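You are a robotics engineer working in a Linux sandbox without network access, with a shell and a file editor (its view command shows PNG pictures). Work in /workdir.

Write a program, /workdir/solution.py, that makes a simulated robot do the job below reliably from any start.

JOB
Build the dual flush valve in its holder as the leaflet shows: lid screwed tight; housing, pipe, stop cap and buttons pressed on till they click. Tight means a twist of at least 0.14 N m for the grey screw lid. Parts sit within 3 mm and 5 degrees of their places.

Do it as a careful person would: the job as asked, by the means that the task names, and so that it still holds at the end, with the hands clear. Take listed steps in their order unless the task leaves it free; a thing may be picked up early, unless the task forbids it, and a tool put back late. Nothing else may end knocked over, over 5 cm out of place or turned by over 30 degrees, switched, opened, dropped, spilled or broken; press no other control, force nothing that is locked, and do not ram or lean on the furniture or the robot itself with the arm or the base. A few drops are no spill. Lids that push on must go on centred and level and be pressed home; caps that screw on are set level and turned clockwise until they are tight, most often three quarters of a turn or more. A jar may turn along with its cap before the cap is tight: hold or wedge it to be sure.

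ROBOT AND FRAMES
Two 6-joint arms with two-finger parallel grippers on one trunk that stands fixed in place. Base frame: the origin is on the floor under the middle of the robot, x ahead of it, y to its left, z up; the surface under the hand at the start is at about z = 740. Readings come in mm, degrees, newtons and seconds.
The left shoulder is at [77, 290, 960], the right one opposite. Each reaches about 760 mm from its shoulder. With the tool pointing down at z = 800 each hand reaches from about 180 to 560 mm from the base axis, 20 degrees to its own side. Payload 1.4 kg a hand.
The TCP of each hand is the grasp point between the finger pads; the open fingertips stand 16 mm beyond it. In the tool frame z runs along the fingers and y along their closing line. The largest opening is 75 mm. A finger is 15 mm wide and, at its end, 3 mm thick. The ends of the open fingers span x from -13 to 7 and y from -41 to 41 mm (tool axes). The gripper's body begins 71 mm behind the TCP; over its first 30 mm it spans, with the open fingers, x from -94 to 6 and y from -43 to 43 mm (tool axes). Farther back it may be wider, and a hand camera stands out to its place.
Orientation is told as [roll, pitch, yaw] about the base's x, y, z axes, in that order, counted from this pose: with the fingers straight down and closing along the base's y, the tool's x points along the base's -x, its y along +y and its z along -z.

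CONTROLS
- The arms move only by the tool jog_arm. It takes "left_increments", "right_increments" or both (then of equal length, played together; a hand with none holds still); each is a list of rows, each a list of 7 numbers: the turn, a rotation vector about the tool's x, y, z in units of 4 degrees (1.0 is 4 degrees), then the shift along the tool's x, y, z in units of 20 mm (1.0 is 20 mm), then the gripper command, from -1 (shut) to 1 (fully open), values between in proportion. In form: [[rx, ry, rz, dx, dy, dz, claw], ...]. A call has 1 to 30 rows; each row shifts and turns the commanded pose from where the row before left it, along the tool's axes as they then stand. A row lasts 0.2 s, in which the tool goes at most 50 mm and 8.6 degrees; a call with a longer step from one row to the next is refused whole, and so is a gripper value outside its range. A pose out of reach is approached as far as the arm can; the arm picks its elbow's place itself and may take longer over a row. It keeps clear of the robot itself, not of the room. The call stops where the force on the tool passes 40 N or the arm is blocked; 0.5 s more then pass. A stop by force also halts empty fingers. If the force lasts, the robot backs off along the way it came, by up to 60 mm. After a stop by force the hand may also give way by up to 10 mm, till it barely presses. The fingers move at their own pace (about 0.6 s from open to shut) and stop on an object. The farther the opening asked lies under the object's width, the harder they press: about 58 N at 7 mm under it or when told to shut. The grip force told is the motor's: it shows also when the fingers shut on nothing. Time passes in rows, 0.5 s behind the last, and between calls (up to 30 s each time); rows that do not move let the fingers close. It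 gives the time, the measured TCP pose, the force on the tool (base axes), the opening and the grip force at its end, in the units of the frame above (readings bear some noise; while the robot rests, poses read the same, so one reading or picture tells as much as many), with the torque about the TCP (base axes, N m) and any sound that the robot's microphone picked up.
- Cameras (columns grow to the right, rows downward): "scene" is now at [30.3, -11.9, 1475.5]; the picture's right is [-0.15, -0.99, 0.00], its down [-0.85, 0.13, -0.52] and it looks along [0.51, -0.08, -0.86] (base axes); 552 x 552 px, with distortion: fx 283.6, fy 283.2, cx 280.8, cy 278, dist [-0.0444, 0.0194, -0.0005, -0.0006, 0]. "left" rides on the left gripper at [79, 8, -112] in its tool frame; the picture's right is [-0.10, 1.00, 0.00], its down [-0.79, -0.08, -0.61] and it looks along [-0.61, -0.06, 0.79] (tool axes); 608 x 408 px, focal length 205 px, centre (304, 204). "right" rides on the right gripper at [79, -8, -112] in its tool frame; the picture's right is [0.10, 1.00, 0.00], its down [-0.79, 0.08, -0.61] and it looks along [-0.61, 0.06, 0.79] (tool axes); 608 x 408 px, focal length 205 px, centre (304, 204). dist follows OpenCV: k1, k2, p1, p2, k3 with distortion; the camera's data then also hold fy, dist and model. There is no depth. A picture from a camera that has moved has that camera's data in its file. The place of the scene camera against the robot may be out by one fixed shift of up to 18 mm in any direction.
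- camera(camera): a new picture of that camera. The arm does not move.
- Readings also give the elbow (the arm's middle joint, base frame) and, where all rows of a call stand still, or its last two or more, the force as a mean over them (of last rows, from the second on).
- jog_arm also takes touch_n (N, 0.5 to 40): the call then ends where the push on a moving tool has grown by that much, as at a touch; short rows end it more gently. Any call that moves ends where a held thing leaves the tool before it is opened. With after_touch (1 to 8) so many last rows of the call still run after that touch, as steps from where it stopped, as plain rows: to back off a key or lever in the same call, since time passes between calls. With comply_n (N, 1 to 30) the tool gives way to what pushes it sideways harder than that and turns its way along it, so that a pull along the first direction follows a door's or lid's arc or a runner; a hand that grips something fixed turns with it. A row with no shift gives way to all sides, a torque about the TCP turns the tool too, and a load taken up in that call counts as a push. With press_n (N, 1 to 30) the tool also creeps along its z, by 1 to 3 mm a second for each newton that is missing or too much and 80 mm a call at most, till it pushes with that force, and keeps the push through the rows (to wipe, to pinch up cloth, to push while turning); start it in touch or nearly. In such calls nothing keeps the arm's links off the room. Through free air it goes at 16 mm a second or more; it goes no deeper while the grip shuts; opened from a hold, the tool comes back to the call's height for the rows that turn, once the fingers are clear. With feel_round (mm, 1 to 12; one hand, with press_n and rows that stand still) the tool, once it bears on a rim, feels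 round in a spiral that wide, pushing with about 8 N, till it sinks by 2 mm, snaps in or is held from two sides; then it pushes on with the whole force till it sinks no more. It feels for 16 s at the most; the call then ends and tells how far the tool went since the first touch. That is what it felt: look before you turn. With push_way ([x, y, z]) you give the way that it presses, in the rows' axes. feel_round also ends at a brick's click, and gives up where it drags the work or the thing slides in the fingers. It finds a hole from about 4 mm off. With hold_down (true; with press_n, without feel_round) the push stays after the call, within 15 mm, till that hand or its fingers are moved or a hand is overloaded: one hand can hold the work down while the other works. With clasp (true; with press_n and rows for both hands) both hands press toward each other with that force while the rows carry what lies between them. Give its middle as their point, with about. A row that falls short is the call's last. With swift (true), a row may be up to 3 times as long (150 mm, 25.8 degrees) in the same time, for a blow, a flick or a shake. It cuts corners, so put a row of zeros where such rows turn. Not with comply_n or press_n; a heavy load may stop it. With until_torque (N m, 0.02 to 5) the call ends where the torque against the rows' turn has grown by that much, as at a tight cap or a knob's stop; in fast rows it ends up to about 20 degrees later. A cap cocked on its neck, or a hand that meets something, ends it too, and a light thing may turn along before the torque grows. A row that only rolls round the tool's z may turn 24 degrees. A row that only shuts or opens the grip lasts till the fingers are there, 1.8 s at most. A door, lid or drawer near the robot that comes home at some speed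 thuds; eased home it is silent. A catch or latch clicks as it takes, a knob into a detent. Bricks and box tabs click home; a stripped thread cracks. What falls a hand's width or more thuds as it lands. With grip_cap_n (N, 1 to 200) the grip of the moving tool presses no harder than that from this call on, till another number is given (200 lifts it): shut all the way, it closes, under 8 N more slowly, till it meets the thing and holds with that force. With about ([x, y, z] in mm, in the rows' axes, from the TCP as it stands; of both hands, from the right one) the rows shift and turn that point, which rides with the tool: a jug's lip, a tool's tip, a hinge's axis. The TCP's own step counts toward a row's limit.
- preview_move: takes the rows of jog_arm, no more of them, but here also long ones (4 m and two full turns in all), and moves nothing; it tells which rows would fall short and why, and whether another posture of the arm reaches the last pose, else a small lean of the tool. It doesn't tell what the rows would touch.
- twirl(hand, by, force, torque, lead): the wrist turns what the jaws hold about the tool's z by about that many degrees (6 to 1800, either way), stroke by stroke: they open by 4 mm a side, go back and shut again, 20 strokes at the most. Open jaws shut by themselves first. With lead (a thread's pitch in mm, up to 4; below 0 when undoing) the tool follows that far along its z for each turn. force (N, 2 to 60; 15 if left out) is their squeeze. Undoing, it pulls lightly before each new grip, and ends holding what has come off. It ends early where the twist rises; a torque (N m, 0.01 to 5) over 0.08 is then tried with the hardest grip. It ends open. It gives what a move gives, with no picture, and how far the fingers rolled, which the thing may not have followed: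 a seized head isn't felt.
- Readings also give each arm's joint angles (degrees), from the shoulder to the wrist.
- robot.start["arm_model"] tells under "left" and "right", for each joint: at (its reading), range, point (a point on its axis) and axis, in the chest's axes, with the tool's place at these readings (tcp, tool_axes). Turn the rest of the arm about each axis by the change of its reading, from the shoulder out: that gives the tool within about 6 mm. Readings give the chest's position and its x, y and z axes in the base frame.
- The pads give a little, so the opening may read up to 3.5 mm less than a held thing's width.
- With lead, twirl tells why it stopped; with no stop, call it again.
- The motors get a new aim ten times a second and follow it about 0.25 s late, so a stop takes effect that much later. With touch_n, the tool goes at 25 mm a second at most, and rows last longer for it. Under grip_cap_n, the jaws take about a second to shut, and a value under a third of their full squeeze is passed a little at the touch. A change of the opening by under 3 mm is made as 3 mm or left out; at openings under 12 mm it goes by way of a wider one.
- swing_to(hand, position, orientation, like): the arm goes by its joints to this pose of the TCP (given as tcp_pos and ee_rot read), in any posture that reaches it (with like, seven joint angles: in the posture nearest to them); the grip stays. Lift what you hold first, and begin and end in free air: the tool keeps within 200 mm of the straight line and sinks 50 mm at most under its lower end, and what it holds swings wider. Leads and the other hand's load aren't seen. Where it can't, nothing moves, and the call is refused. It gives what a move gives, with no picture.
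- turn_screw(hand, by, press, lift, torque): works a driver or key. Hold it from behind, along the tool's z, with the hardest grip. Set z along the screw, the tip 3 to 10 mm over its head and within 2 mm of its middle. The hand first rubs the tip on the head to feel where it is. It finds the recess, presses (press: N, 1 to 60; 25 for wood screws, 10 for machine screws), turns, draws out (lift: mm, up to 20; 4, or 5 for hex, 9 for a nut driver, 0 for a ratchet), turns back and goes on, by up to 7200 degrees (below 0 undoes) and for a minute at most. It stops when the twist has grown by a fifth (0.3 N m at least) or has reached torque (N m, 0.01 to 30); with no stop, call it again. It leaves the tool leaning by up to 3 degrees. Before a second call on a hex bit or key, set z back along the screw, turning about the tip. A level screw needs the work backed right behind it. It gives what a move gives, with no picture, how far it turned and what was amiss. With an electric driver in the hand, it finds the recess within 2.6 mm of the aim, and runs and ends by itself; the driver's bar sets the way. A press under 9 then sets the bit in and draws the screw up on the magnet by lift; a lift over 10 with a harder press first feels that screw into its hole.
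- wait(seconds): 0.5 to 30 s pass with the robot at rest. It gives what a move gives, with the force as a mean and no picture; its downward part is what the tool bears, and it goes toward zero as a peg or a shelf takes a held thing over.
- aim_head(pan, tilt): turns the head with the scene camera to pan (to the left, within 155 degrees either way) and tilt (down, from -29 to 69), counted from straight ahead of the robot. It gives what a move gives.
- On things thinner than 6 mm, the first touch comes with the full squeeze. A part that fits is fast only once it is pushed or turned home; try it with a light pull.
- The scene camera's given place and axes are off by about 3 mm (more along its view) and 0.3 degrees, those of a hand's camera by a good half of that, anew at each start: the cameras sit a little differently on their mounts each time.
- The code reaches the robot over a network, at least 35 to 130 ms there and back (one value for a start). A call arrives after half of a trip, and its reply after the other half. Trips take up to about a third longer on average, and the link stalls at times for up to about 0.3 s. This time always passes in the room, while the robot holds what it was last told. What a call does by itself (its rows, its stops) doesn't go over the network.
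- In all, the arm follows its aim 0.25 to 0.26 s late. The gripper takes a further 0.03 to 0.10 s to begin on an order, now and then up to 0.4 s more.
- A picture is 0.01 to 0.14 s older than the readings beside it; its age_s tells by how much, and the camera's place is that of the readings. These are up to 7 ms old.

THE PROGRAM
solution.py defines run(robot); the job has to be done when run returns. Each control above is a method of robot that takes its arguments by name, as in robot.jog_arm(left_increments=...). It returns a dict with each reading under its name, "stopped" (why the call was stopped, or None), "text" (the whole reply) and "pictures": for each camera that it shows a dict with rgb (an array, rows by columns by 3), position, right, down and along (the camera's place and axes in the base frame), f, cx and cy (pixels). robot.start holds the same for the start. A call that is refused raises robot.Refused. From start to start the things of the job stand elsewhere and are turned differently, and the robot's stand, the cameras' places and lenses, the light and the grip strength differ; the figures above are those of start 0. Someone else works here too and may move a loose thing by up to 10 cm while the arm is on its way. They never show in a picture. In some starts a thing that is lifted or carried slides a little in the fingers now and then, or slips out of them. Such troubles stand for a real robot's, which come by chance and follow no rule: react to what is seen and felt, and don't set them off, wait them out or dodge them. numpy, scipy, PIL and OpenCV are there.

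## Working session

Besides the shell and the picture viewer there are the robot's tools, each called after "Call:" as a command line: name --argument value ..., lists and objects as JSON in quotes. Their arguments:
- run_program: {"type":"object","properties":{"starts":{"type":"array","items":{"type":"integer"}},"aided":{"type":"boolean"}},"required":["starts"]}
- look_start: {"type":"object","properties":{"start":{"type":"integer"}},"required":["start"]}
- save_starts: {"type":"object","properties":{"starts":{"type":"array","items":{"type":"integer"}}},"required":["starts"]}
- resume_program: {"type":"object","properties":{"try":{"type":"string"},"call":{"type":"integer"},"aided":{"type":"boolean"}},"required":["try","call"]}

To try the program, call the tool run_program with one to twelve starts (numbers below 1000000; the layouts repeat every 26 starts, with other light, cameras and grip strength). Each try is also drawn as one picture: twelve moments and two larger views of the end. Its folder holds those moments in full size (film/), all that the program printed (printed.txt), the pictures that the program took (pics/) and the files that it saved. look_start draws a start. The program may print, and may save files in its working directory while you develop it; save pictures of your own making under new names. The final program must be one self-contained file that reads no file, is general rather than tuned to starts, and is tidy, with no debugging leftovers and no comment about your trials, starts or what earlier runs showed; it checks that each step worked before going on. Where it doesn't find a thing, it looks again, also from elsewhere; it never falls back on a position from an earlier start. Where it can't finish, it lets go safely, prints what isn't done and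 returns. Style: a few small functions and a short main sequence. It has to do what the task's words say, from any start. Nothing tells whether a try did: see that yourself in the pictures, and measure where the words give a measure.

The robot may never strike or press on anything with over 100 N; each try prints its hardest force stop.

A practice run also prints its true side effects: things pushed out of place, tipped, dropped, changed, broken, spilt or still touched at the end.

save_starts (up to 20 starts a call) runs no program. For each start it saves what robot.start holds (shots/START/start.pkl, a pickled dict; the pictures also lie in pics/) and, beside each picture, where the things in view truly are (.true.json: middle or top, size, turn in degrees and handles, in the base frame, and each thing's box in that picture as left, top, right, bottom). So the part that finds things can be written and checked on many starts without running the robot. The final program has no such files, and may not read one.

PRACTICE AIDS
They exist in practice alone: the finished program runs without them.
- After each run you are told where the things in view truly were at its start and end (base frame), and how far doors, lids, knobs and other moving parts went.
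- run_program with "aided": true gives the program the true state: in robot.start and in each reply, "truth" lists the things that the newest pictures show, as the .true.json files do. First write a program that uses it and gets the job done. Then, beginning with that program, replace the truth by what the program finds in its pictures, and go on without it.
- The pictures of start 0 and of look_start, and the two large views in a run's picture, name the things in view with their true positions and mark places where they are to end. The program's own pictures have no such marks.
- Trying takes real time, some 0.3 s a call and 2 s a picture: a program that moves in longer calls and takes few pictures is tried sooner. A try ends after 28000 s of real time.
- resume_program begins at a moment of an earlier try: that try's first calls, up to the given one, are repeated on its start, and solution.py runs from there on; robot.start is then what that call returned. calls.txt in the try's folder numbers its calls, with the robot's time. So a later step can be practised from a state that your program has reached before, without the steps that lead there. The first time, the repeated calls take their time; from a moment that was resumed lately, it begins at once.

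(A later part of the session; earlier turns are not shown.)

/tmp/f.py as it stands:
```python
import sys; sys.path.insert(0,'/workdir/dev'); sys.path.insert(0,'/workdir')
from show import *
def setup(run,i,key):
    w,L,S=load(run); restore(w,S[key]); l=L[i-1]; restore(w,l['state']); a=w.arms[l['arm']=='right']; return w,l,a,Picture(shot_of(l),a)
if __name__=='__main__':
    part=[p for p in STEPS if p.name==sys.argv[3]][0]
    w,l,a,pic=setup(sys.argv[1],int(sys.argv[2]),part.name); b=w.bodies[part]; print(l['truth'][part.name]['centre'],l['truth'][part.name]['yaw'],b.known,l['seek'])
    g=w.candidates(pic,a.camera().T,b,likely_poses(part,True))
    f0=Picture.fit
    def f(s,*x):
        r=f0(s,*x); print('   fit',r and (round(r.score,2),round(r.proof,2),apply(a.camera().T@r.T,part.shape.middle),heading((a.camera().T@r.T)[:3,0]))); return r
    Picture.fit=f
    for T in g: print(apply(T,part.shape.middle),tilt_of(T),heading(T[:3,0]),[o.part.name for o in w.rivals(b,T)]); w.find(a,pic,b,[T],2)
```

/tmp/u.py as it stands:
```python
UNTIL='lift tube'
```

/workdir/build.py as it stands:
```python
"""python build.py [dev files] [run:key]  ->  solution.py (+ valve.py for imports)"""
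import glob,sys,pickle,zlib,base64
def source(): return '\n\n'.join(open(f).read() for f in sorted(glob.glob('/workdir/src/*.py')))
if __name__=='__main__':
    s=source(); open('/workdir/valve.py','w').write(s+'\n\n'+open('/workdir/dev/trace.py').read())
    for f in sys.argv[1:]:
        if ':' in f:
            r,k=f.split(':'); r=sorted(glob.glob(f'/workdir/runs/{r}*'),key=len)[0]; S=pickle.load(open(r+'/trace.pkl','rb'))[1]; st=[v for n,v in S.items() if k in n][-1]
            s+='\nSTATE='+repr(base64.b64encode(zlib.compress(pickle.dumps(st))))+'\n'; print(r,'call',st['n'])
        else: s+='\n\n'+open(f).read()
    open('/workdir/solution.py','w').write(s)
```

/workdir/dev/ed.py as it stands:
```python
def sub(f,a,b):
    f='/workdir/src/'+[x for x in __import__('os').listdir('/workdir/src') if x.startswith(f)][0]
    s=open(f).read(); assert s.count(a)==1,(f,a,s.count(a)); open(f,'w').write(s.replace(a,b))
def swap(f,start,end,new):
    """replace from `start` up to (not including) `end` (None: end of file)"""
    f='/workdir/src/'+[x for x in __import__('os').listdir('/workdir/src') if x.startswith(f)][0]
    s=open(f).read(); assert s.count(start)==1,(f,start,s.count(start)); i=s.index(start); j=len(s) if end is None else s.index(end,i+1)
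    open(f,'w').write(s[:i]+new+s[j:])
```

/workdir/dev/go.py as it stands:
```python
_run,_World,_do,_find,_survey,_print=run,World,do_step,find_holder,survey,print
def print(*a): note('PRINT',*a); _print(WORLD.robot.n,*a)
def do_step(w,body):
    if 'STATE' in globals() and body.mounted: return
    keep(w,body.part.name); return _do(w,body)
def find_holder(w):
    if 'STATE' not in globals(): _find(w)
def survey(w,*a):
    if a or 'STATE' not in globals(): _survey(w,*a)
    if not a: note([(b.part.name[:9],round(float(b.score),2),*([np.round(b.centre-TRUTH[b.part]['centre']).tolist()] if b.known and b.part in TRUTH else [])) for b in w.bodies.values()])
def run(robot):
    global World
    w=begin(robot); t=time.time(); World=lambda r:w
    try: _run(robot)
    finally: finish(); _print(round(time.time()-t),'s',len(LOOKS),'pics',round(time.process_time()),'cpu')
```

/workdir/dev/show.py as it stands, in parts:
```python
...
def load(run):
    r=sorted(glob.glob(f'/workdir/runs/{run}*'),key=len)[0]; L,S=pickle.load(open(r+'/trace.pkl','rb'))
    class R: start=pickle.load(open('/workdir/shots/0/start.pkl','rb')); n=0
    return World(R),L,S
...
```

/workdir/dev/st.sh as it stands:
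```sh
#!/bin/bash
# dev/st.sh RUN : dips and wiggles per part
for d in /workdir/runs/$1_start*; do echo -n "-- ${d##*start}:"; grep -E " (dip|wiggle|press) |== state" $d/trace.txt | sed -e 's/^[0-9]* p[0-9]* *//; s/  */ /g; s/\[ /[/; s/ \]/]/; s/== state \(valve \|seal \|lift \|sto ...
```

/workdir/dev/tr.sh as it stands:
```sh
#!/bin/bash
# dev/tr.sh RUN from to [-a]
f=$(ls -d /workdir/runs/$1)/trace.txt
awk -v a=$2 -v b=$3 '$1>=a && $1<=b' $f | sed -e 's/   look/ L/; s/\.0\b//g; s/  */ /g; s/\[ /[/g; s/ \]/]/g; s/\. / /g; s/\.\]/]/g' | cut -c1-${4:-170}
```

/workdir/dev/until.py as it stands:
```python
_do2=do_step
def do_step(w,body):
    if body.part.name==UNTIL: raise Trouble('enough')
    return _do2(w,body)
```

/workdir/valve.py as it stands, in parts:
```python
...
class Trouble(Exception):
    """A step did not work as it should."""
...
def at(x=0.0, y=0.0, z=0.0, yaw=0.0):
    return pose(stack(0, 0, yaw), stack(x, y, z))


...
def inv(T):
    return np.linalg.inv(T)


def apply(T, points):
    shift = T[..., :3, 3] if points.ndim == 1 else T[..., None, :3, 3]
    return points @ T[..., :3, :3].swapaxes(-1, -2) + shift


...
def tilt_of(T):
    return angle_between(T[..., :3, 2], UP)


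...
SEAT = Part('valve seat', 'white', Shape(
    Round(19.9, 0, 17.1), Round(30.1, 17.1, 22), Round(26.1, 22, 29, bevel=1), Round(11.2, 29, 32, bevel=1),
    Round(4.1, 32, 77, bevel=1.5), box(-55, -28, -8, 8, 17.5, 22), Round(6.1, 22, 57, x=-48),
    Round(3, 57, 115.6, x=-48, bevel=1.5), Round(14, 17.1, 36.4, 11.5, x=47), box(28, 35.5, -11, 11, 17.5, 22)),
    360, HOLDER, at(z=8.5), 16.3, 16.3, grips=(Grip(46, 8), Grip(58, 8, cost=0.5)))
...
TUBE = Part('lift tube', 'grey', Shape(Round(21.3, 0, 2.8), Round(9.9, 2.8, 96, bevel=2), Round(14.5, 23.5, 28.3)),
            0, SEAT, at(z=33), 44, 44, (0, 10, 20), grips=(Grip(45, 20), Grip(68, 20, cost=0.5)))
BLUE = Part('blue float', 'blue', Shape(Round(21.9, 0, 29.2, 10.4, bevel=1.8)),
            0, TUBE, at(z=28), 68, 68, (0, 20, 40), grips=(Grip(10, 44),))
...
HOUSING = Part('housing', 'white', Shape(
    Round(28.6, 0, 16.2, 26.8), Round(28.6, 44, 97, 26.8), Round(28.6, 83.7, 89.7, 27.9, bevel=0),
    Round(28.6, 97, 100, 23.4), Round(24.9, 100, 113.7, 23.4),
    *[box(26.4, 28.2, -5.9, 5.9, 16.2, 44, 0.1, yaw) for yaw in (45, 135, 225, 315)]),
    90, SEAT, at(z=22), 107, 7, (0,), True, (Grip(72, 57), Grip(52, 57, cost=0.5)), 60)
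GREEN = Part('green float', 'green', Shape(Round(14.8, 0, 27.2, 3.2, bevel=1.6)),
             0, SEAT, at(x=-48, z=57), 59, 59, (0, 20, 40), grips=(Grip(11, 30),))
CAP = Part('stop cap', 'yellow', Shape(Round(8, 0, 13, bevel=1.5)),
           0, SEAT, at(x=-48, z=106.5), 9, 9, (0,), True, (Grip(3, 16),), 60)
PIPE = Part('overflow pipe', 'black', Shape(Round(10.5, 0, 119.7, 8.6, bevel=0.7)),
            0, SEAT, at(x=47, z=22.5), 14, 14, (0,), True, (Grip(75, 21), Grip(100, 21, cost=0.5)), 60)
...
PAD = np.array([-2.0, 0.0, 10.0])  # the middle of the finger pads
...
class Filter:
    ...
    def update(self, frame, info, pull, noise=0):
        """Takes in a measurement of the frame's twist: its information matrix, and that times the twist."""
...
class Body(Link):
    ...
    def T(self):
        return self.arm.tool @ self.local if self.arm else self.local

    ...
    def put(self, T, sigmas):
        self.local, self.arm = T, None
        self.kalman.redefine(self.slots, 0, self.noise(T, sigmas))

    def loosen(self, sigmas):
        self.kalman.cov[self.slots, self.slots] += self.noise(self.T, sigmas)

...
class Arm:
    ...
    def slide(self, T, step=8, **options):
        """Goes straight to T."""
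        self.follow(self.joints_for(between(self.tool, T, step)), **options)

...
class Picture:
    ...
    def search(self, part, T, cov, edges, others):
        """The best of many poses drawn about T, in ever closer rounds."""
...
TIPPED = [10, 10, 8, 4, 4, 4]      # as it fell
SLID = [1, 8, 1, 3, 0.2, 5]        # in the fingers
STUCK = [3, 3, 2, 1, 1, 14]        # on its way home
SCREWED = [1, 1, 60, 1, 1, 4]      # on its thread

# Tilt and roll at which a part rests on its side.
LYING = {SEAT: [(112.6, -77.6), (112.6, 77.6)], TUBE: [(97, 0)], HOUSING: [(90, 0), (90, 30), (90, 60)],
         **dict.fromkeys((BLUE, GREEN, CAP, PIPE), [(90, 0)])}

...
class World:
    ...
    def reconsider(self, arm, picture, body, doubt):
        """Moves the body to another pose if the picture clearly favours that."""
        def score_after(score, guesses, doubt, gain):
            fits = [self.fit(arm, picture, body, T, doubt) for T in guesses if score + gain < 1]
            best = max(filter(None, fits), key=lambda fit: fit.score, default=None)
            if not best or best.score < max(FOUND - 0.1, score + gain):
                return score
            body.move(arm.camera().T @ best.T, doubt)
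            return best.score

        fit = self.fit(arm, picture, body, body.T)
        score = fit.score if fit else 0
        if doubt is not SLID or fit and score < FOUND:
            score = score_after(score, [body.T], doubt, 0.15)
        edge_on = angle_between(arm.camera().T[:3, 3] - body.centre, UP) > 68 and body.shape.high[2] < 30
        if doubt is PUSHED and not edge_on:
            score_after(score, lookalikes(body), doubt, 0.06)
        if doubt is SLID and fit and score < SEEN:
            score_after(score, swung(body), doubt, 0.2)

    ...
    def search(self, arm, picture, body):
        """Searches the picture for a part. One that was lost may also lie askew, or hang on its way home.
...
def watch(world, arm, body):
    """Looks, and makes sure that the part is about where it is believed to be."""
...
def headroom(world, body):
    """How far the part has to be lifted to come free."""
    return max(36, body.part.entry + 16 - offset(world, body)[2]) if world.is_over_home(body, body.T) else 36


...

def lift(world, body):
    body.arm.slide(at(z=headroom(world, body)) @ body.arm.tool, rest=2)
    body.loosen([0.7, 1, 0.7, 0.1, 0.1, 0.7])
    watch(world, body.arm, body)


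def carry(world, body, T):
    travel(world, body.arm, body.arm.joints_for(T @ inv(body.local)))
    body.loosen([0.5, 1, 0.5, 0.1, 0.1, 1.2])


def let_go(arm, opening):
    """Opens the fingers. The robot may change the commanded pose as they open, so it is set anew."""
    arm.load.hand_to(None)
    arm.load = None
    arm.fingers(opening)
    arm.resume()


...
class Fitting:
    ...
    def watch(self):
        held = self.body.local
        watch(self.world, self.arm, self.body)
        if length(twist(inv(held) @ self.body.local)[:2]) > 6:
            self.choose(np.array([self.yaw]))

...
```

```bash
cd /workdir && PYTHONPATH=dev python - <<'E'
from ed import *
sub('g',"""SLID = [1, 8, 1, 3, 0.2, 5]        # in the fingers
""","""SLID = [1, 8, 1, 3, 0.2, 5]        # in the fingers
SUNK = [1, 3, 1, 1, 0.2, 4]        # in the fingers, along its own length
""")
sub('g',"""            score = score_after(score, [body.T], doubt, 0.15)
""","""            score = score_after(score, [body.T], doubt, 0.15)
        if doubt is SLID and fit:
            score = score_after(score, at(z=-np.arange(10, 0.3 * body.shape.high[2], 10)) @ body.T, SUNK, 0.08)
""")
sub('g',"""LYING = {SEAT: [(112.6, -77.6), (112.6, 77.6)], TUBE: [(97, 0)], HOUSING: [(90, 0), (90, 30), (90, 60)],
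         **dict.fromkeys((BLUE, GREEN, CAP, PIPE), [(90, 0)])}""","""LYING = {SEAT: [(112.6, -77.6), (112.6, 77.6)], TUBE: [(97, 0)], HOUSING: [(90, 0), (90, 30), (90, 60)],
         PIPE: [(90, 0), (78, 0), (66, 0)], **dict.fromkeys((BLUE, GREEN, CAP), [(90, 0)])}""")
sub('g',"# Tilt and roll at which a part rests on its side.","# Tilt and roll at which a part rests on its side, or leans on something.")
swap('j',"def lift(world, body):","def carry(world, body, T):",'''def lift(world, body):
    """Lifts the part clear. One that slides far down in the fingers is put back."""
    arm, held = body.arm, body.local
    arm.slide(at(z=headroom(world, body)) @ arm.tool, rest=2)
    body.loosen([0.7, 1, 0.7, 0.1, 0.1, 0.7])
    watch(world, arm, body)
    if (apply(arm.tool, PAD) - apply(body.T @ inv(held), PAD))[2] > 11:
        arm.slide(at(z=body.last_rest[2, 3] - body.T[2, 3]) @ arm.tool, 4)
        let_go(arm, arm.gap + 14)
        body.put(body.last_rest, [0.3, 0.3, 3, 2, 2, 0.4])
        raise Trouble(f'the {body.part.name} has slid in the fingers')


''')
E
python build.py; awk 'length>120' src/*.py; python - <<'E'
import sys; sys.path.insert(0,'/workdir/dev'); sys.path.insert(0,'/workdir'); sys.path.insert(0,'/tmp')
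from f import *
print(at(z=-np.arange(10,8.,10)).shape)
for run,i,name in [('039_start109',i,'overflow pipe') for i in (110,112,113,115,118,119,120,121,125)]:
  for att in (1,2):
    w,l,a,pic=setup(run,i,name); b=[b for b in w.bodies.values() if b.part.name==name][0]
    b.local=None; b.score=0; b.attempt=att
    w.search(a,pic,b); print(run,i,att,b.known and (b.centre,round(tilt_of(b.T)),round(b.score,2)))
E
python dev/show.py 039_start109 110 112 113 115 -r
```

```text
(0, 4, 4)
039_start109 110 1 (array([ 548.6, -163.2,  773.3]), 66, np.float64(0.82))
039_start109 110 2 (array([ 548.4, -163.4,  773.2]), 65, np.float64(0.83))
039_start109 112 1 (array([ 548.3, -163.4,  773.3]), 66, np.float64(0.82))
039_start109 112 2 (array([ 548.6, -163.2,  772.7]), 65, np.float64(0.82))
039_start109 113 1 (array([ 548.6, -163. ,  773.3]), 66, np.float64(0.78))
039_start109 113 2 (array([ 545.4, -165.2,  774.2]), 61, np.float64(0.75))
039_start109 115 1 (array([ 548.3, -163.9,  773.2]), 66, np.float64(0.92))
039_start109 115 2 (array([ 546.2, -166.7,  759.3]), 102, np.float64(0.96))
039_start109 118 1 (array([ 533. , -173.6,  773.4]), 66, np.float64(0.7))
039_start109 118 2 (array([ 546.7, -164.6,  773.2]), 62, np.float64(0.77))
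039_start109 119 1 False
039_start109 119 2 False
039_start109 120 1 (array([ 549.1, -164.1,  773.3]), 66, np.float64(0.86))
039_start109 120 2 (array([ 558.4, -158.7,  749.3]), 71, np.float64(0.93))
039_start109 121 1 (array([ 548.3, -163.9,  773.2]), 66, np.float64(0.9))
039_start109 121 2 (array([ 548.5, -163.6,  773.8]), 64, np.float64(0.93))
039_start109 125 1 (array([ 548.9, -162.8,  773.3]), 66, np.float64(0.81))
039_start109 125 2 (array([ 548.1, -163.3,  773.9]), 65, np.float64(0.82))
```

View /workdir/v/a.png

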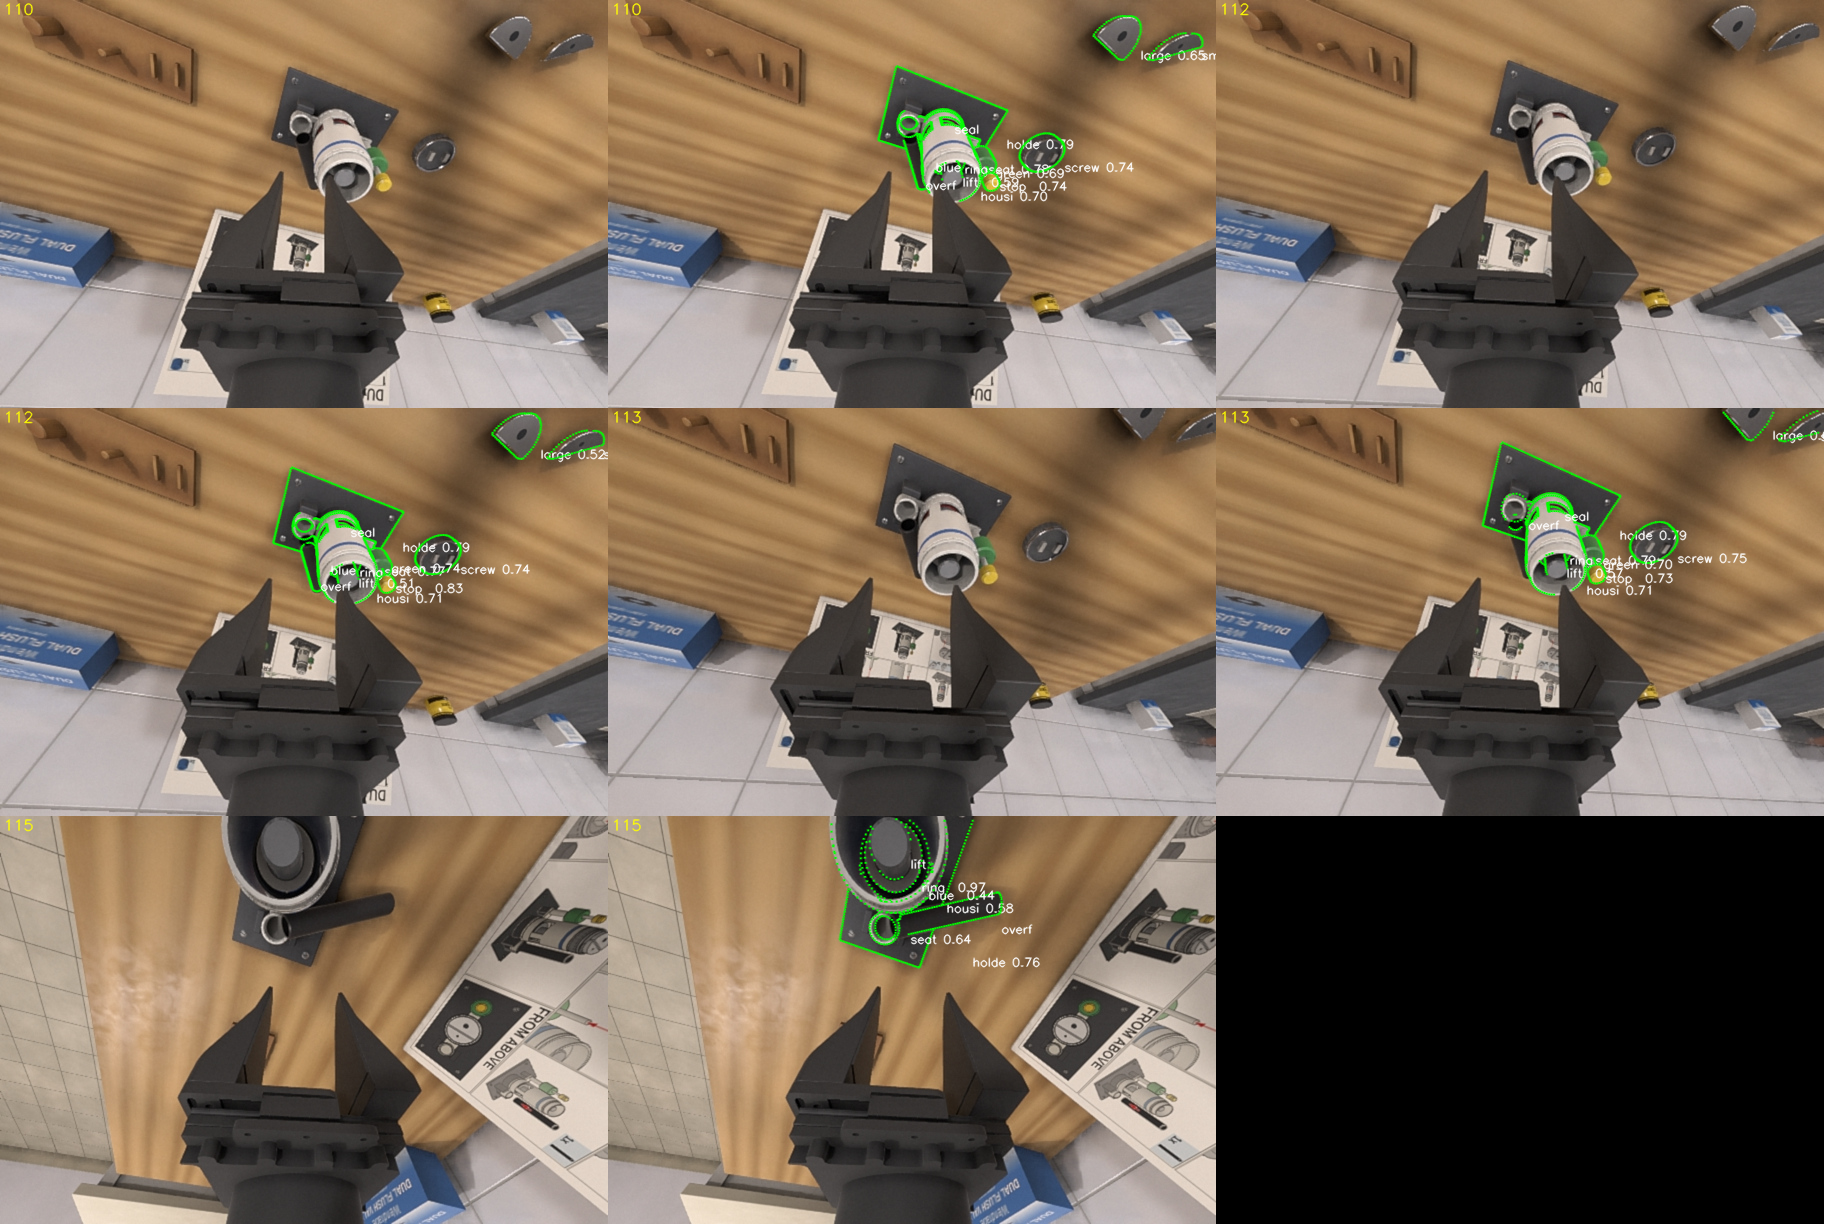

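```bash
cd /workdir && python - <<'E'
import pickle
f='/workdir/runs/039_start109/trace.pkl'; L,S=pickle.load(open(f,'rb'))
s=dict(S['overflow pipe']); t=L[109]['state']; s.update({k:v for k,v in t.items() if v is not None})
b=list(s['bodies']); i=9; print(b[i][0][:3,3]); b[i]=(None,None,False,0.0); s['bodies']=b; S['fallen']=s; print(s['n'])
pickle.dump((L,S),open(f,'wb'))
E
echo "UNTIL='screw lid'" > /tmp/u.py; python build.py dev/trace.py dev/go.py dev/until.py /tmp/u.py "039_start109:overflow pipe"
```

```text
[ 497.04068233 -202.12403067  750.13065535]
404
/workdir/runs/039_start109 call 380
```

Call:
resume_program --try "039_start109" --call 380 --aided true

```text
start 109: the program ran to its end; ended at 895 s after 32 calls; force stops 0; side effects: none; picture: runs/040_start109/film.png
truly, at the start (base frame, mm): valve seat middle [627.0, 8.0, 798.0], turned 43.0 degrees; red seal washer middle [498.0, -369.0, 758.0], turned -92.0 degrees; grey lift tube middle [424.0, -288.0, 788.0], turned 143.0 degrees; blue float middle [553.0, -283.0, 755.0], turned 105.0 degrees; steel ring weight middle [642.0, -316.0, 744.0], turned -114.0 degrees; green float middle [711.0, -458.0, 754.0], turned -179.0 degrees; white valve housing middle [524.0, 211.0, 768.0], turned -13.0 degrees; black overflow pipe middle [493.0, -482.0, 808.0], turned -92.0 degrees; yellow stop cap middle [425.0, -452.0, 747.0], turned -141.0 degrees; grey screw lid middle [483.0, 16.0, 751.0], turned 104.0 degrees; large flush button middle [339.0, -7.0, 748.0], turned -8.0 degrees; small flush button middle [325.0, 61.0, 748.0], turned -145.0 degrees; peg board middle [495.0, -427.0, 757.0], turned -92.0 degrees
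truly, at the end (base frame, mm): valve seat middle [497.0, -153.0, 806.0], turned -90.0 degrees; red seal washer middle [497.0, -150.0, 780.0], turned -131.0 degrees; grey lift tube middle [497.0, -150.0, 830.0], turned 143.0 degrees; blue float middle [498.0, -149.0, 825.0], turned 62.0 degrees; steel ring weight middle [497.0, -150.0, 845.0], turned -128.0 degrees; green float middle [497.0, -102.0, 820.0], turned 157.0 degrees; white valve housing middle [497.0, -150.0, 828.0], turned -180.0 degrees; black overflow pipe middle [497.0, -197.0, 831.0], turned -14.0 degrees; yellow stop cap middle [497.0, -102.0, 862.0], turned 26.0 degrees; grey screw lid middle [483.0, 16.0, 751.0], turned 104.0 degrees; large flush button middle [339.0, -7.0, 748.0], turned -8.0 degrees; small flush button middle [325.0, 61.0, 748.0], turned -145.0 degrees; peg board middle [497.0, -427.0, 757.0], turned -91.0 degrees
408 Stopped: enough.
412 Not done: screw lid, small button, large button
70 s 10 pics 9 cpu
```

```bash
cd /workdir && dev/tr.sh 040_start109 380 412 170 | tail -n +2; python build.py dev/trace.py dev/go.py dev/until.py /tmp/u.py "039_start109:fallen"
```

```text
380 p0 == state overflow pipe
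380 p0 plan overflow pipe right tilt 15 [0 0 107.5] False
382 p1 L overflow pipe 0.93 base None gap 37 err [0.5 -0.1 0.1] true [493, -482, 808] 0 -92.00
385 p2 L overflow pipe 0.95 base None gap 37 err [0.2 -0.5 0.1] true [493, -482, 808] 0 -92.00
387 p3 L overflow pipe 0.98 base None gap 37 err [0 -0.7 0.1] true [493, -482, 808] 0 -92.00
388 p3 shut 0 -> 20.70
390 p4 L overflow pipe 0.97 base None gap 20 JUMP 4.25 err [-0.3 -1.4 0.3] true [494, -482, 837] 0 -91.00
392 p5 L overflow pipe 0.88 base 0.92 gap 20 off [0.8 0 35.1] err [-4.5 -0 -2.1] true [498, -198, 868] 0 -14.00
393 p5 settle [0.5 -0.8 20.2] x1
394 p6 L overflow pipe 0.82 base 0.95 gap 20 off [1 -1.9 20.3] err [-4.2 0 -1.8] true [498, -200, 853] 0 -14.00
396 p6 settle [0.8 0.4 16.2] x2
397 p7 L overflow pipe 0.84 base 0.96 gap 20 off [0.7 0.2 16.2] err [-4.4 -0.6 -1.9] true [498, -197, 849] 0 -14.00
398 p7 dip [-0.9 0.1 10.6]
399 p7 slide [0.5 0.9 5.5]
400 p8 L overflow pipe 0.82 base 0.98 gap 20 off [0.5 0.7 5.6] err [-4.3 -0.1 -1.5] true [498, -197, 838] 0 -14.00
401 p8 slide [0.4 0.5 0.2]
402 p8 said ['heard: snap']
403 p8 press [-0.4 0.6 -1.9] True
406 p9 L overflow pipe 0.89 base 1.01 gap 31 off [-0.1 -0.8 -1.3] err [-4 -1 -1.3] true [497, -197, 831] 0 -14.00
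408 p10 L overflow pipe 0.87 base 0.95 gap 31 off [-0.2 -1 -1.6] err [-4 -1 -1.6] true [497, -197, 831] 0 -14.00
408 p10 PRINT Stopped: enough.
412 p10 PRINT Not done: screw lid, small button, large button
/workdir/runs/039_start109 call 404
```

Call:
resume_program --try "039_start109" --call 404 --aided true

```text
start 109: the program ran to its end; ended at 995 s after 55 calls; force stops 0; side effects: none; picture: runs/041_start109/film.png
truly, at the start (base frame, mm): valve seat middle [627.0, 8.0, 798.0], turned 43.0 degrees; red seal washer middle [498.0, -369.0, 758.0], turned -92.0 degrees; grey lift tube middle [424.0, -288.0, 788.0], turned 143.0 degrees; blue float middle [553.0, -283.0, 755.0], turned 105.0 degrees; steel ring weight middle [642.0, -316.0, 744.0], turned -114.0 degrees; green float middle [711.0, -458.0, 754.0], turned -179.0 degrees; white valve housing middle [524.0, 211.0, 768.0], turned -13.0 degrees; black overflow pipe middle [493.0, -482.0, 808.0], turned -92.0 degrees; yellow stop cap middle [425.0, -452.0, 747.0], turned -141.0 degrees; grey screw lid middle [483.0, 16.0, 751.0], turned 104.0 degrees; large flush button middle [339.0, -7.0, 748.0], turned -8.0 degrees; small flush button middle [325.0, 61.0, 748.0], turned -145.0 degrees; peg board middle [495.0, -427.0, 757.0], turned -92.0 degrees
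truly, at the end (base frame, mm): valve seat middle [497.0, -153.0, 806.0], turned -90.0 degrees; grey lift tube middle [497.0, -150.0, 830.0], turned 142.0 degrees; green float middle [497.0, -103.0, 820.0], turned 156.0 degrees; white valve housing middle [497.0, -150.0, 828.0], turned 180.0 degrees; black overflow pipe middle [497.0, -197.0, 831.0], turned 29.0 degrees; yellow stop cap middle [497.0, -102.0, 862.0], turned 25.0 degrees; grey screw lid middle [483.0, 16.0, 751.0], turned 104.0 degrees; large flush button middle [339.0, -7.0, 748.0], turned -8.0 degrees; small flush button middle [325.0, 61.0, 748.0], turned -145.0 degrees; peg board middle [496.0, -427.0, 757.0], turned -92.0 degrees
432 Trying again: the fingers missed the overflow pipe.
455 Stopped: enough.
459 Not done: screw lid, small button, large button
205 s 10 pics 16 cpu
```

```bash
cd /workdir && dev/tr.sh 041_start109 404 460 170 | tail -n +2; dev/st.sh 039 420
```

```text
404 p0 == state overflow pipe
406 p1 plan overflow pipe right tilt 15 [0 0 107.5] False
408 p2 L overflow pipe 0.86 base 0.87 gap 37 off [4.4 -7.5 9] err [-2 -1.1 -6.5] true [503, -193, 845] 10 15.00
413 p3 L overflow pipe 0.86 base 0.86 gap 37 off [4.4 -7.5 9.4] err [-2.1 -1.1 -6] true [503, -193, 845] 10 15.00
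420 p4 L overflow pipe 0.79 base 0.80 gap 37 JUMP 10.65 off [4.5 -4.8 6.5] err [-1.2 0.8 -7.6] true [497, -194, 844] 10 14.00
430 p4 shut 0 -> 0.00
432 p4 PRINT Trying again: the fingers missed the overflow pipe.
437 p5 plan overflow pipe right tilt 15 [-0 0 107.5] False
439 p6 L overflow pipe 0.83 base 0.90 gap 37 JUMP 7.13 off [-0.5 1.5 -0.5] err [-3.7 0.2 -1.8] true [496, -197, 832] 0 29.00
444 p7 L overflow pipe 0.89 base 0.99 gap 37 off [-0.3 1.4 -0.6] err [-3.6 0.1 -1.8] true [496, -197, 832] 0 29.00
446 p8 L overflow pipe 0.81 base 0.96 gap 37 off [-0.3 1.3 -0.5] err [-3.6 0.1 -1.7] true [496, -197, 832] 0 29.00
447 p8 shut 0 -> 20.90
448 p8 slide [-0.5 1 -0.5]
449 p8 said ['heard: snap']
450 p8 press [0.5 -0.7 -0.8] True
453 p9 L overflow pipe 0.86 base 0.98 gap 31 off [-0.2 -0.6 -1] err [-4.4 -1.1 -1.2] true [497, -197, 831] 0 29.00
455 p10 L overflow pipe 0.88 base 1.00 gap 31 off [-0.2 -0.7 -1.2] err [-4.4 -1.1 -1.4] true [497, -197, 831] 0 29.00
455 p10 PRINT Stopped: enough.
459 p10 PRINT Not done: screw lid, small button, large button
-- 100:| seat d11.6 p | washer | tube d38.7 w-0.2 p | blue d61.6 p | ring d29.1 | housing d8.4 d10.9 w8.3 d7.9 d7.7 w8.2 d8.1 d7.5 w7.8 d10.8 d2.2 P | green d51.3 | cap d5.3 P | pipe d11.5 p P | lid d5 p | small d2 P | large d7.1 d4 P 

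-- 101:| seat d10.3 w-0.1 p | washer | tube d37 p | blue d61.4 p | ring d31.1 | housing d5.5 P | green d52.8 p | cap d5.8 P | pipe d5.8 P | lid d5.7 p | small d6.7 P | large d6.1 d2.1 P 

-- 102:| seat d13.2 w-0.7 p | washer | tube d40.7 p | blue d65.1 p | ring d31.2 | housing d4.7 P | green d55.4 | cap d10.2 P | pipe d12.6 P | lid d5.1 p | small d3.3 P | large d5.3 p P 

-- 103:| seat d11.4 p | washer | tube d36.2 p | blue d66.1 p | ring d32 | housing d1.4 P | green d53.1 p | cap d6.1 P | pipe d11.3 P | lid d6.3 p | small d7.7 P | large d0.8 P 

-- 104:| seat d9.6 w-0.1 p | washer | tube d35.4 p | blue d64.4 w-0.8 p | ring d31.1 | housing d6.7 P | green d51.1 p | cap d1.8 P | pipe d8.5 P | lid d5.9 p | small d7.9 P | large d6 P 

-- 105:| seat d11.3 p | washer | tube d37.2 p | blue d57.6 p | ring d32.8 | housing d2 P | green d57.5 p | cap d1.8 P | pipe d4.1 P | lid d6.9 p | small d1.5 P | large d6.5 P 

-- 106:| seat d11.5 p | washer | tube d40.1 p | blue d61.3 p | ring d31.6 | housing d2.5 P | green d52.7 p | cap d5.7 P | pipe d11 P | lid d5.7 p | small d3.7 P | large d7.4 P 

-- 107:| seat d17.5 w7.1 p | washer | tube d45 w-1.3 p | blue d62.3 w0.3 p | ring d28.8 | housing d1.6 P | green d55.8 p | cap d5.3 P | pipe d8.1 p P | lid d5.6 p | small d8 P | large d5.1 P 

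-- 108:| seat d12.8 p | washer | tube d38.9 p | blue d63 p | ring d33.6 w2.3 | housing d5.5 P | green d56.5 w-1 p | cap d4.4 P | pipe d7.2 P | lid d7.9 p | small d7.8 d8.1 w1.4 P | large d3.4 P 

-- 109:| seat d10.6 w-0.4 p | washer | tube d41.2 p | blue d63.5 w-1.5 p | ring d29.5 | housing d1.3 P | green d52.8 w-0.1 p | cap d5.8 P | pipe 

-- 110:| seat d12.3 p | washer | tube d41.1 w-1.6 p | blue d64.7 w-0.7 p | ring d31.6 | housing d1.2 P | green d55.3 | cap d5.4 P | pipe d7.7 P | lid d5.5 p | small d1.4 P | large d4.1 P 

-- 111:| seat d11.5 p | washer | tube d35.9 w0.3 p | blue d60 p | ring d27.7 | housing d5.9 P | green d52.5 p | cap d4.8 P | pipe d14.8 d14.6 w15.3 d14.8 P | lid d6 p | small d3 P | large d6.8 P 
```

```bash
cd /workdir && cat dev/lid.sh; dev/lid.sh 039; dev/tr.sh 039_start105 660 720 150
```

```text
#!/bin/bash
for d in /workdir/runs/$1_start*; do echo -n "-- ${d##*start}: "; grep -E "stroke " $d/trace.txt | sed -e 's/^[0-9]* p[0-9]* *//; s/\.0\+\b//g; s/^stroke //; s/\[[^,]*,[^,]*, /z/; s/\]//' | tr '\n' '|'; echo; done
-- 100: plan_stroke right 60 30|10 8 12 13 /25 -148 z891|8 11 12 12 /25 153 z891|8 9 13 12 /25 94 z890|11 14 13 12 /25 34 z890|9 7 12 11 /25 -25 z889|7 13 11 11 /25 -84 z889|6 10 9 14 /25 -144 z888|9 7 11 10 /25 156 z888|6 10 11 12 /25 97 z887|15 11 10 13 /25 38 z887|10 11 7 14 /25 -21 z886|6 8 14 32 /25 -80 z886|38 /25 -91 z886|42 /25 -91 z886|
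-- 101: plan_stroke left 90 7.50|12 5 7 5 11 12 /21 -178 z891|10 7 11 9 9 10 /21 93 z890|9 9 6 8 8 10 /21 4 z889|12 12 6 9 7 8 /21 -86 z889|6 8 12 9 9 9 /21 -175 z888|6 8 6 13 9 9 /21 96 z887|8 10 6 9 7 11 /21 8 z887|11 11 10 11 17 27 /21 -80 z886|45 /21 -90 z886|56 /21 -90 z886|
-- 102: plan_stroke right 45 22.50|11 11 12 /25 -134 z891|9 12 13 /25 -179 z891|14 8 10 /25 136 z891|10 9 11 /25 91 z890|10 11 13 /25 46 z890|8 9 14 /25 1 z889|9 10 7 /25 -43 z889|10 14 14 /25 -88 z889|9 10 10 /25 -133 z888|9 11 8 /25 -178 z888|13 11 12 /25 137 z888|8 10 14 /25 93 z887|9 11 11 /25 47 z887|7 12 11 /25 3 z886|12 12 12 /25 -42 z886|11 17 32 /25 -85 z886|53 /25 -91 z886|55 /25 -91 z886|
-- 103: plan_stroke left 90 7.50|13 10 8 12 16 7 /25 -178 z891|7 10 13 9 16 8 /25 93 z890|9 11 14 13 12 9 /25 4 z889|12 10 10 12 10 8 /25 -85 z889|9 11 9 12 11 8 /25 -174 z888|15 14 11 8 13 9 /25 97 z887|14 15 11 12 11 11 /25 8 z887|16 10 11 12 14 27 /25 -80 z886|36 /25 -87 z886|43 /25 -90 z886|
-- 104: plan_stroke right 90 7.50|13 12 5 6 13 9 /25 -179 z891|11 11 10 11 7 12 /25 92 z890|11 10 9 10 13 10 /25 4 z889|7 10 8 11 9 12 /25 -86 z889|12 8 12 9 8 9 /25 -175 z888|10 9 7 10 11 6 /25 95 z887|11 7 9 11 12 11 /25 7 z887|11 7 12 10 12 30 /25 -81 z886|42 /25 -91 z886|34 /25 -91 z886|
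-- 105: plan_stroke right 60 22.50|9 12 15 13 /28 -149 z891|9 13 11 12 /28 152 z891|11 13 10 18 /28 92 z890|14 14 10 13 /28 32 z890|7 13 9 12 /28 -28 z889|12 14 13 14 /28 -87 z889|13 14 12 14 /28 -147 z888|12 13 19 13 /28 153 z888|9 12 11 12 /28 94 z887|11 15 14 14 /28 34 z887|10 13 14 12 /28 -25 z886|11 10 19 33 /28 -83 z886|60 /28 -90 z886|53 /28 -90 z886|
-- 106: plan_stroke right 90 0|10 6 10 11 12 9 /23 -178 z891|11 12 11 8 8 9 /23 91 z890|9 13 9 6 10 8 /23 1 z889|14 9 11 4 12 10 /23 -88 z889|13 11 11 7 9 7 /23 -178 z888|11 9 9 11 11 11 /23 93 z887|9 10 11 12 8 9 /23 3 z886|11 11 9 6 22 33 /23 -84 z886|32 /23 -91 z886|28 /23 -91 z886|
-- 107: plan_stroke right 75 30|7 6 11 11 10 /24 -164 z891|12 10 11 11 11 /24 122 z890|9 11 13 13 10 /24 48 z890|8 8 14 13 11 /24 -26 z889|9 7 10 14 12 /24 -100 z889|10 9 17 13 14 /24 -173 z888|10 10 9 15 15 /24 113 z887|6 12 16 10 15 /24 39 z887|12 12 7 8 10 /24 -35 z886|9 11 28 /24 -78 z886|32 /24 -91 z886|42 /24 -92 z886|
-- 108: plan_stroke right 105 7.50|10 10 10 10 12 11 11 /24 168 z891|11 10 12 9 8 13 9 /24 65 z890|7 6 14 11 13 12 12 /24 -39 z889|11 12 12 10 13 10 11 /24 -142 z888|10 8 10 12 9 10 9 /24 115 z887|12 10 12 7 10 9 11 /24 11 z887|9 12 12 11 12 24 40 /24 -89 z886|41 /24 -89 z886|45 /24 -88 z886|
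-- 109: 
-- 110: plan_stroke right 105 7.50|7 9 10 11 13 15 13 /25 166 z891|9 14 11 10 10 10 13 /25 61 z890|6 11 11 12 11 11 8 /25 -42 z889|10 11 15 10 17 12 13 /25 -146 z888|10 10 14 11 12 12 10 /25 109 z887|10 12 7 11 8 13 15 /25 5 z887|11 10 9 13 15 35 /25 -82 z886|38 /25 -91 z886|51 /25 -91 z886|
-- 111: plan_stroke left 75 7.50|10 5 10 9 6 /25 -164 z891|12 7 6 10 11 /25 121 z890|11 10 5 7 9 /25 46 z890|11 9 12 11 11 /25 -28 z889|7 11 10 9 10 /25 -103 z889|10 11 9 7 8 /25 -177 z888|7 11 9 11 9 /25 109 z887|12 10 6 9 10 /25 35 z887|10 12 8 8 6 /25 -39 z886|11 12 29 /25 -82 z886|44 /25 -91 z886|60 /25 -91 z886|
660 p141 dip [-0.7 -0.6 1.5]
661 p141 slide [-0.3 0.1 2.2]
662 p142 L small button 0.78 base 0.71 gap 17 off [-0.4 -0.2 1.9] err [0.2 14.5 3.5] true [447, -65, 899] 2 -90.00
663 p142 slide [-0.1 -0.1 2.1]
664 p142 said ['heard: snap']
665 p142 press [-1.2 -1.1 0.6] True
668 p143 L small button 0.77 base 0.71 gap 27 off [0.2 0 0.2] err [0.7 14.8 2.9] true [447, -65, 898] 0 -90.00
670 p144 L small button 0.87 base 0.74 gap 27 off [0.1 0 0.2] err [0.7 14.8 2.9] true [447, -65, 898] 0 -90.00
670 p144 == state large button
670 p144 plan large button left tilt 23 [10.5 0 14.5] [320.3 -0]
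673 p145 L large button 0.88 base None gap 43 err [-6.8 18 3.8] true [618, 263, 748] 0 71.00
676 p146 L large button 0.90 base None gap 43 err [-6.9 17.9 3.8] true [618, 263, 748] 0 71.00
679 p147 L large button 0.90 base None gap 43 err [-6.9 17.9 3.8] true [618, 263, 748] 0 71.00
680 p147 shut 0 -> 26.40
682 p148 L large button 0.80 base None gap 26 err [-7 17.1 4.2] true [618, 264, 780] 0 71.00
684 p149 L large button 0.71 base 0.58 gap 26 err [-0.6 10.5 3.5] true [309, -10, 780] 1 -2.00
689 p149 plan large button right tilt 0 [2.5 0 12.5] False
692 p150 L large button 0.67 base None gap 64 err [-0.7 11.4 3.9] true [312, -9, 748] 0 -2.00
695 p151 L large button 0.58 base None gap 64 err [-0.8 11.4 3.9] true [312, -9, 748] 0 -2.00
697 p152 L large button 0.63 base None gap 64 err [-1 11.5 3.9] true [312, -9, 748] 0 -2.00
698 p152 shut 0 -> 47.30
700 p153 L large button 0.57 base None gap 47 err [-1.4 11.3 3.5] true [312, -10, 785] 1 -3.00
700 p153 PRINT Trying again: the large button is badly held.
705 p154 L large button 0.71 base None gap 47 err [-0.9 11.9 2.9] true [312, -15, 785] 1 133.00
710 p154 plan large button right tilt 15 [2.5 0 14] False
713 p155 L large button 0.89 base None gap 64 err [-1 11.4 3.9] true [312, -11, 748] 0 134.00
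716 p156 L large button 0.90 base None gap 64 err [-0.9 11.5 4] true [312, -11, 748] 0 134.00
719 p157 L large button 0.90 base None gap 64 err [-0.8 11.4 4] true [312, -11, 748] 0 134.00
720 p157 shut 0 -> 47.30
```

```bash
cd /workdir && awk '/== state housing/,/== state green/' runs/039_start100/trace.txt | sed -e 's/   look/ L/; s/\.0\b//g; s/  */ /g; s/\[ /[/g; s/ \]/]/g; s/\. / /g; s/\.\]/]/g' | cut -c1-150
```

```text
219 p63 == state housing
219 p63 plan housing left tilt 60 [0 0 81] [355 -90]
223 p64 L housing 0.81 base None gap 73 err [-9.5 5 0.6] true [578, 199, 768] 90 -155.00
227 p65 L housing 0.77 base None gap 73 err [-9.9 4.6 0.6] true [578, 199, 768] 90 -155.00
230 p66 L housing 0.75 base None gap 73 err [-10.1 4.6 0.6] true [578, 199, 768] 90 -155.00
231 p66 shut 0 -> 56.30
233 p67 L housing 0.76 base None gap 56 err [-10.3 3.7 0.6] true [574, 200, 798] 90 -46.00
236 p68 L housing 0.64 base 0.79 gap 56 err [-5.2 3.7 2.3] true [361, -97, 831] 0 60.00
241 p68 plan housing right tilt 23 [0 0 80] False
244 p69 L housing 0.77 base 0.68 gap 73 err [-5.6 3.8 -0.1] true [359, -96, 797] 0 60.00
247 p70 L housing 0.76 base None gap 73 err [-5.8 3.8 -0] true [359, -96, 797] 0 60.00
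249 p71 L housing 0.70 base None gap 73 err [-5.8 3.7 -0] true [359, -96, 797] 0 60.00
250 p71 shut 0 -> 56.30
252 p72 L housing 0.70 base None gap 56 err [-5.4 3.1 0.2] true [357, -96, 834] 0 60.00
254 p73 L housing 0.60 base 0.81 gap 56 JUMP 4.99 off [-5.1 -3.2 120.6] err [-4.7 4.7 3] true [493, -101, 945] 1 90.00
256 p73 settle [-0.2 0.2 111.2] x2
257 p74 L housing 0.59 base 0.83 gap 56 off [-0.5 0.1 111.4] err [-5.2 4.6 3] true [496, -100, 936] 2 90.00
258 p74 slide [2.9 0.5 25.6]
259 p74 settle [1.3 -0.6 14.5] x1
260 p75 L housing 0.68 base 0.78 gap 56 JUMP 4.71 off [-0.5 -1.7 11.4] err [-7.5 1.9 0.9] true [498, -100, 838] 3 90.00
266 p75 settle [0.9 0 9.8] x6
267 p76 L housing 0.66 base 0.80 gap 56 off [1.3 -0.2 9.7] err [-7.3 2.2 0.3] true [500, -98, 837] 2 89.00
273 p76 settle [0.9 0.5 8.7] x6
274 p77 L housing 0.72 base 0.81 gap 56 off [0.8 0.6 9] err [-7.9 2.6 0.6] true [500, -98, 836] 2 89.00
275 p77 dip [0.3 1 8.4]
276 p77 slide [0.6 1 8.2]
277 p78 L housing 0.71 base 0.84 gap 56 off [0.8 0.7 8.9] err [-7.9 2.7 0.5] true [500, -98, 836] 2 89.00
286 p78 settle [1.3 0.7 11.6] x9
287 p79 L housing 0.69 base 0.82 gap 56 off [1.5 0.8 11.3] err [-7.2 3.1 0.9] true [500, -98, 838] 1 89.00
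288 p79 dip [1.6 1 10.9]
289 p79 slide [1.6 1.5 8.4]
290 p80 L housing 0.70 base 0.83 gap 56 off [1.5 0.9 8.6] err [-7.2 3.1 0.2] true [500, -98, 836] 1 89.00
291 p80 wiggle [1.4 0.8 8.3]
292 p81 L housing 0.68 base 0.82 gap 56 off [1.6 0.7 8.8] err [-7.4 2.4 0.4] true [500, -98, 836] 2 89.00
301 p81 settle [2.5 1.4 8.7] x9
302 p82 L housing 0.64 base 0.84 gap 56 off [2 1.7 8.2] err [-7.4 3.1 0.8] true [501, -97, 835] 1 89.00
309 p82 settle [2.1 1.2 10] x7
310 p83 L housing 0.60 base 0.85 gap 56 off [2.3 1.1 9.9] err [-7.4 2.5 0.5] true [501, -97, 837] 1 89.00
315 p83 settle [1.2 0.7 8.7] x5
316 p84 L housing 0.63 base 0.81 gap 56 off [1.1 0.6 8.4] err [-7.4 3 1] true [500, -98, 835] 1 89.00
317 p84 dip [1.9 0.7 7.9]
318 p84 slide [2.2 0.5 7.9]
319 p85 L housing 0.62 base 0.82 gap 56 off [2.1 0.7 8.3] err [-6.7 2.8 -0.1] true [500, -98, 836] 1 89.00
326 p85 settle [0.2 -0.4 8.4] x7
327 p86 L housing 0.59 base 0.83 gap 56 off [0.3 -0.5 8] err [-7.2 2.2 0.6] true [499, -98, 835] 1 89.00
334 p86 settle [0.3 -0.7 8.9] x7
335 p87 L housing 0.59 base 0.82 gap 56 off [0.2 -0.6 9.1] err [-7.1 2.8 -0.3] true [499, -99, 837] 1 89.00
336 p87 dip [0.3 -0.3 7.7]
337 p87 slide [0.6 -0.3 7.5]
338 p88 L housing 0.58 base 0.81 gap 56 off [0.6 -0.5 8] err [-6.9 3 0.7] true [499, -99, 835] 1 89.00
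339 p88 wiggle [1.3 0.1 8.2]
340 p89 L housing 0.61 base 0.84 gap 56 off [1.9 -0.2 8.4] err [-7 2.7 0] true [500, -99, 836] 1 89.00
346 p89 settle [0 0.6 9.2] x6
347 p90 L housing 0.62 base 0.79 gap 56 off [-0.7 1.3 8.8] err [-7.3 2.8 0.4] true [498, -97, 836] 1 89.00
354 p90 settle [-0.2 0.7 8.1] x7
355 p91 L housing 0.62 base 0.80 gap 56 off [-0.2 0.6 8] err [-6.7 3.2 0.7] true [498, -98, 835] 1 89.00
356 p91 dip [-0.1 1.2 8.1]
357 p91 slide [0.2 1.4 8.1]
358 p92 L housing 0.62 base 0.82 gap 56 off [0.1 1.1 8.1] err [-6.5 3.4 0.7] true [498, -98, 835] 1 89.00
362 p92 settle [1.5 -0.4 8.7] x4
363 p93 L housing 0.59 base 0.82 gap 56 off [1.5 0 8.6] err [-7 2.9 0.2] true [500, -98, 836] 1 89.00
367 p93 settle [1.4 -0.4 8.3] x4
368 p94 L housing 0.60 base 0.81 gap 56 off [1.6 -0.6 8.3] err [-6.9 3.1 -0] true [500, -99, 836] 1 89.00
372 p94 settle [2 -0 10.5] x4
373 p95 L housing 0.61 base 0.80 gap 56 off [1.7 0.2 10.5] err [-6.9 2.7 0.2] true [500, -98, 838] 1 89.00
374 p95 dip [1.1 0.2 7.5]
375 p95 slide [1.3 0.4 7.6]
376 p96 L housing 0.55 base 0.81 gap 56 off [1.6 -0.1 7.8] err [-7 3.4 0.5] true [500, -99, 835] 1 89.00
377 p96 wiggle [0.9 0.8 7.8]
378 p97 L housing 0.56 base 0.82 gap 56 off [1.5 0.8 8.2] err [-6.4 2.8 0.8] true [499, -98, 835] 1 89.00
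381 p97 settle [1.8 1.4 9.1] x3
382 p98 L housing 0.62 base 0.82 gap 56 off [1 1.5 8.4] err [-6.6 2.9 0.1] true [499, -97, 836] 1 89.00
391 p98 settle [2.9 1.6 9.5] x9
392 p99 L housing 0.61 base 0.85 gap 56 off [3 1.6 9.5] err [-6.5 3.2 0.2] true [501, -97, 837] 0 89.00
394 p99 settle [2.6 1.7 10.6] x2
395 p100 L housing 0.59 base 0.81 gap 56 off [2.6 1.8 10.7] err [-7 3.3 0.4] true [501, -97, 838] 1 89.00
396 p100 dip [2.8 2.2 10.8]
397 p100 slide [2.8 1.8 7.6]
398 p101 L housing 0.57 base 0.84 gap 56 off [2.9 1.6 7.7] err [-6.9 3.8 0.4] true [501, -98, 835] 0 89.00
405 p101 settle [-0.8 -0.6 8.7] x7
406 p102 L housing 0.59 base 0.80 gap 56 off [-0.6 -0.5 8.7] err [-7.2 3.2 0.4] true [498, -99, 836] 0 89.00
407 p102 dip [-2.2 -0.7 2.2]
408 p102 slide [-1.3 -0.7 2]
409 p103 L housing 0.64 base 0.84 gap 56 off [-1.3 -0.9 1.9] err [-6.4 2.7 0.5] true [497, -99, 829] 0 89.00
410 p103 slide [-1 -0.7 2]
411 p103 said ['heard: snap']
412 p103 press [-1.3 -1.3 1.7] True
415 p104 L housing 0.62 base 0.87 gap 66 off [-0.6 0.4 0.9] err [-5.8 4.4 0.5] true [497, -100, 828] 0 89.00
417 p105 L housing 0.75 base 0.92 gap 66 off [-0.5 0.3 1] err [-5.9 4.3 0.7] true [497, -100, 828] 0 89.00
417 p105 == state green float
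```

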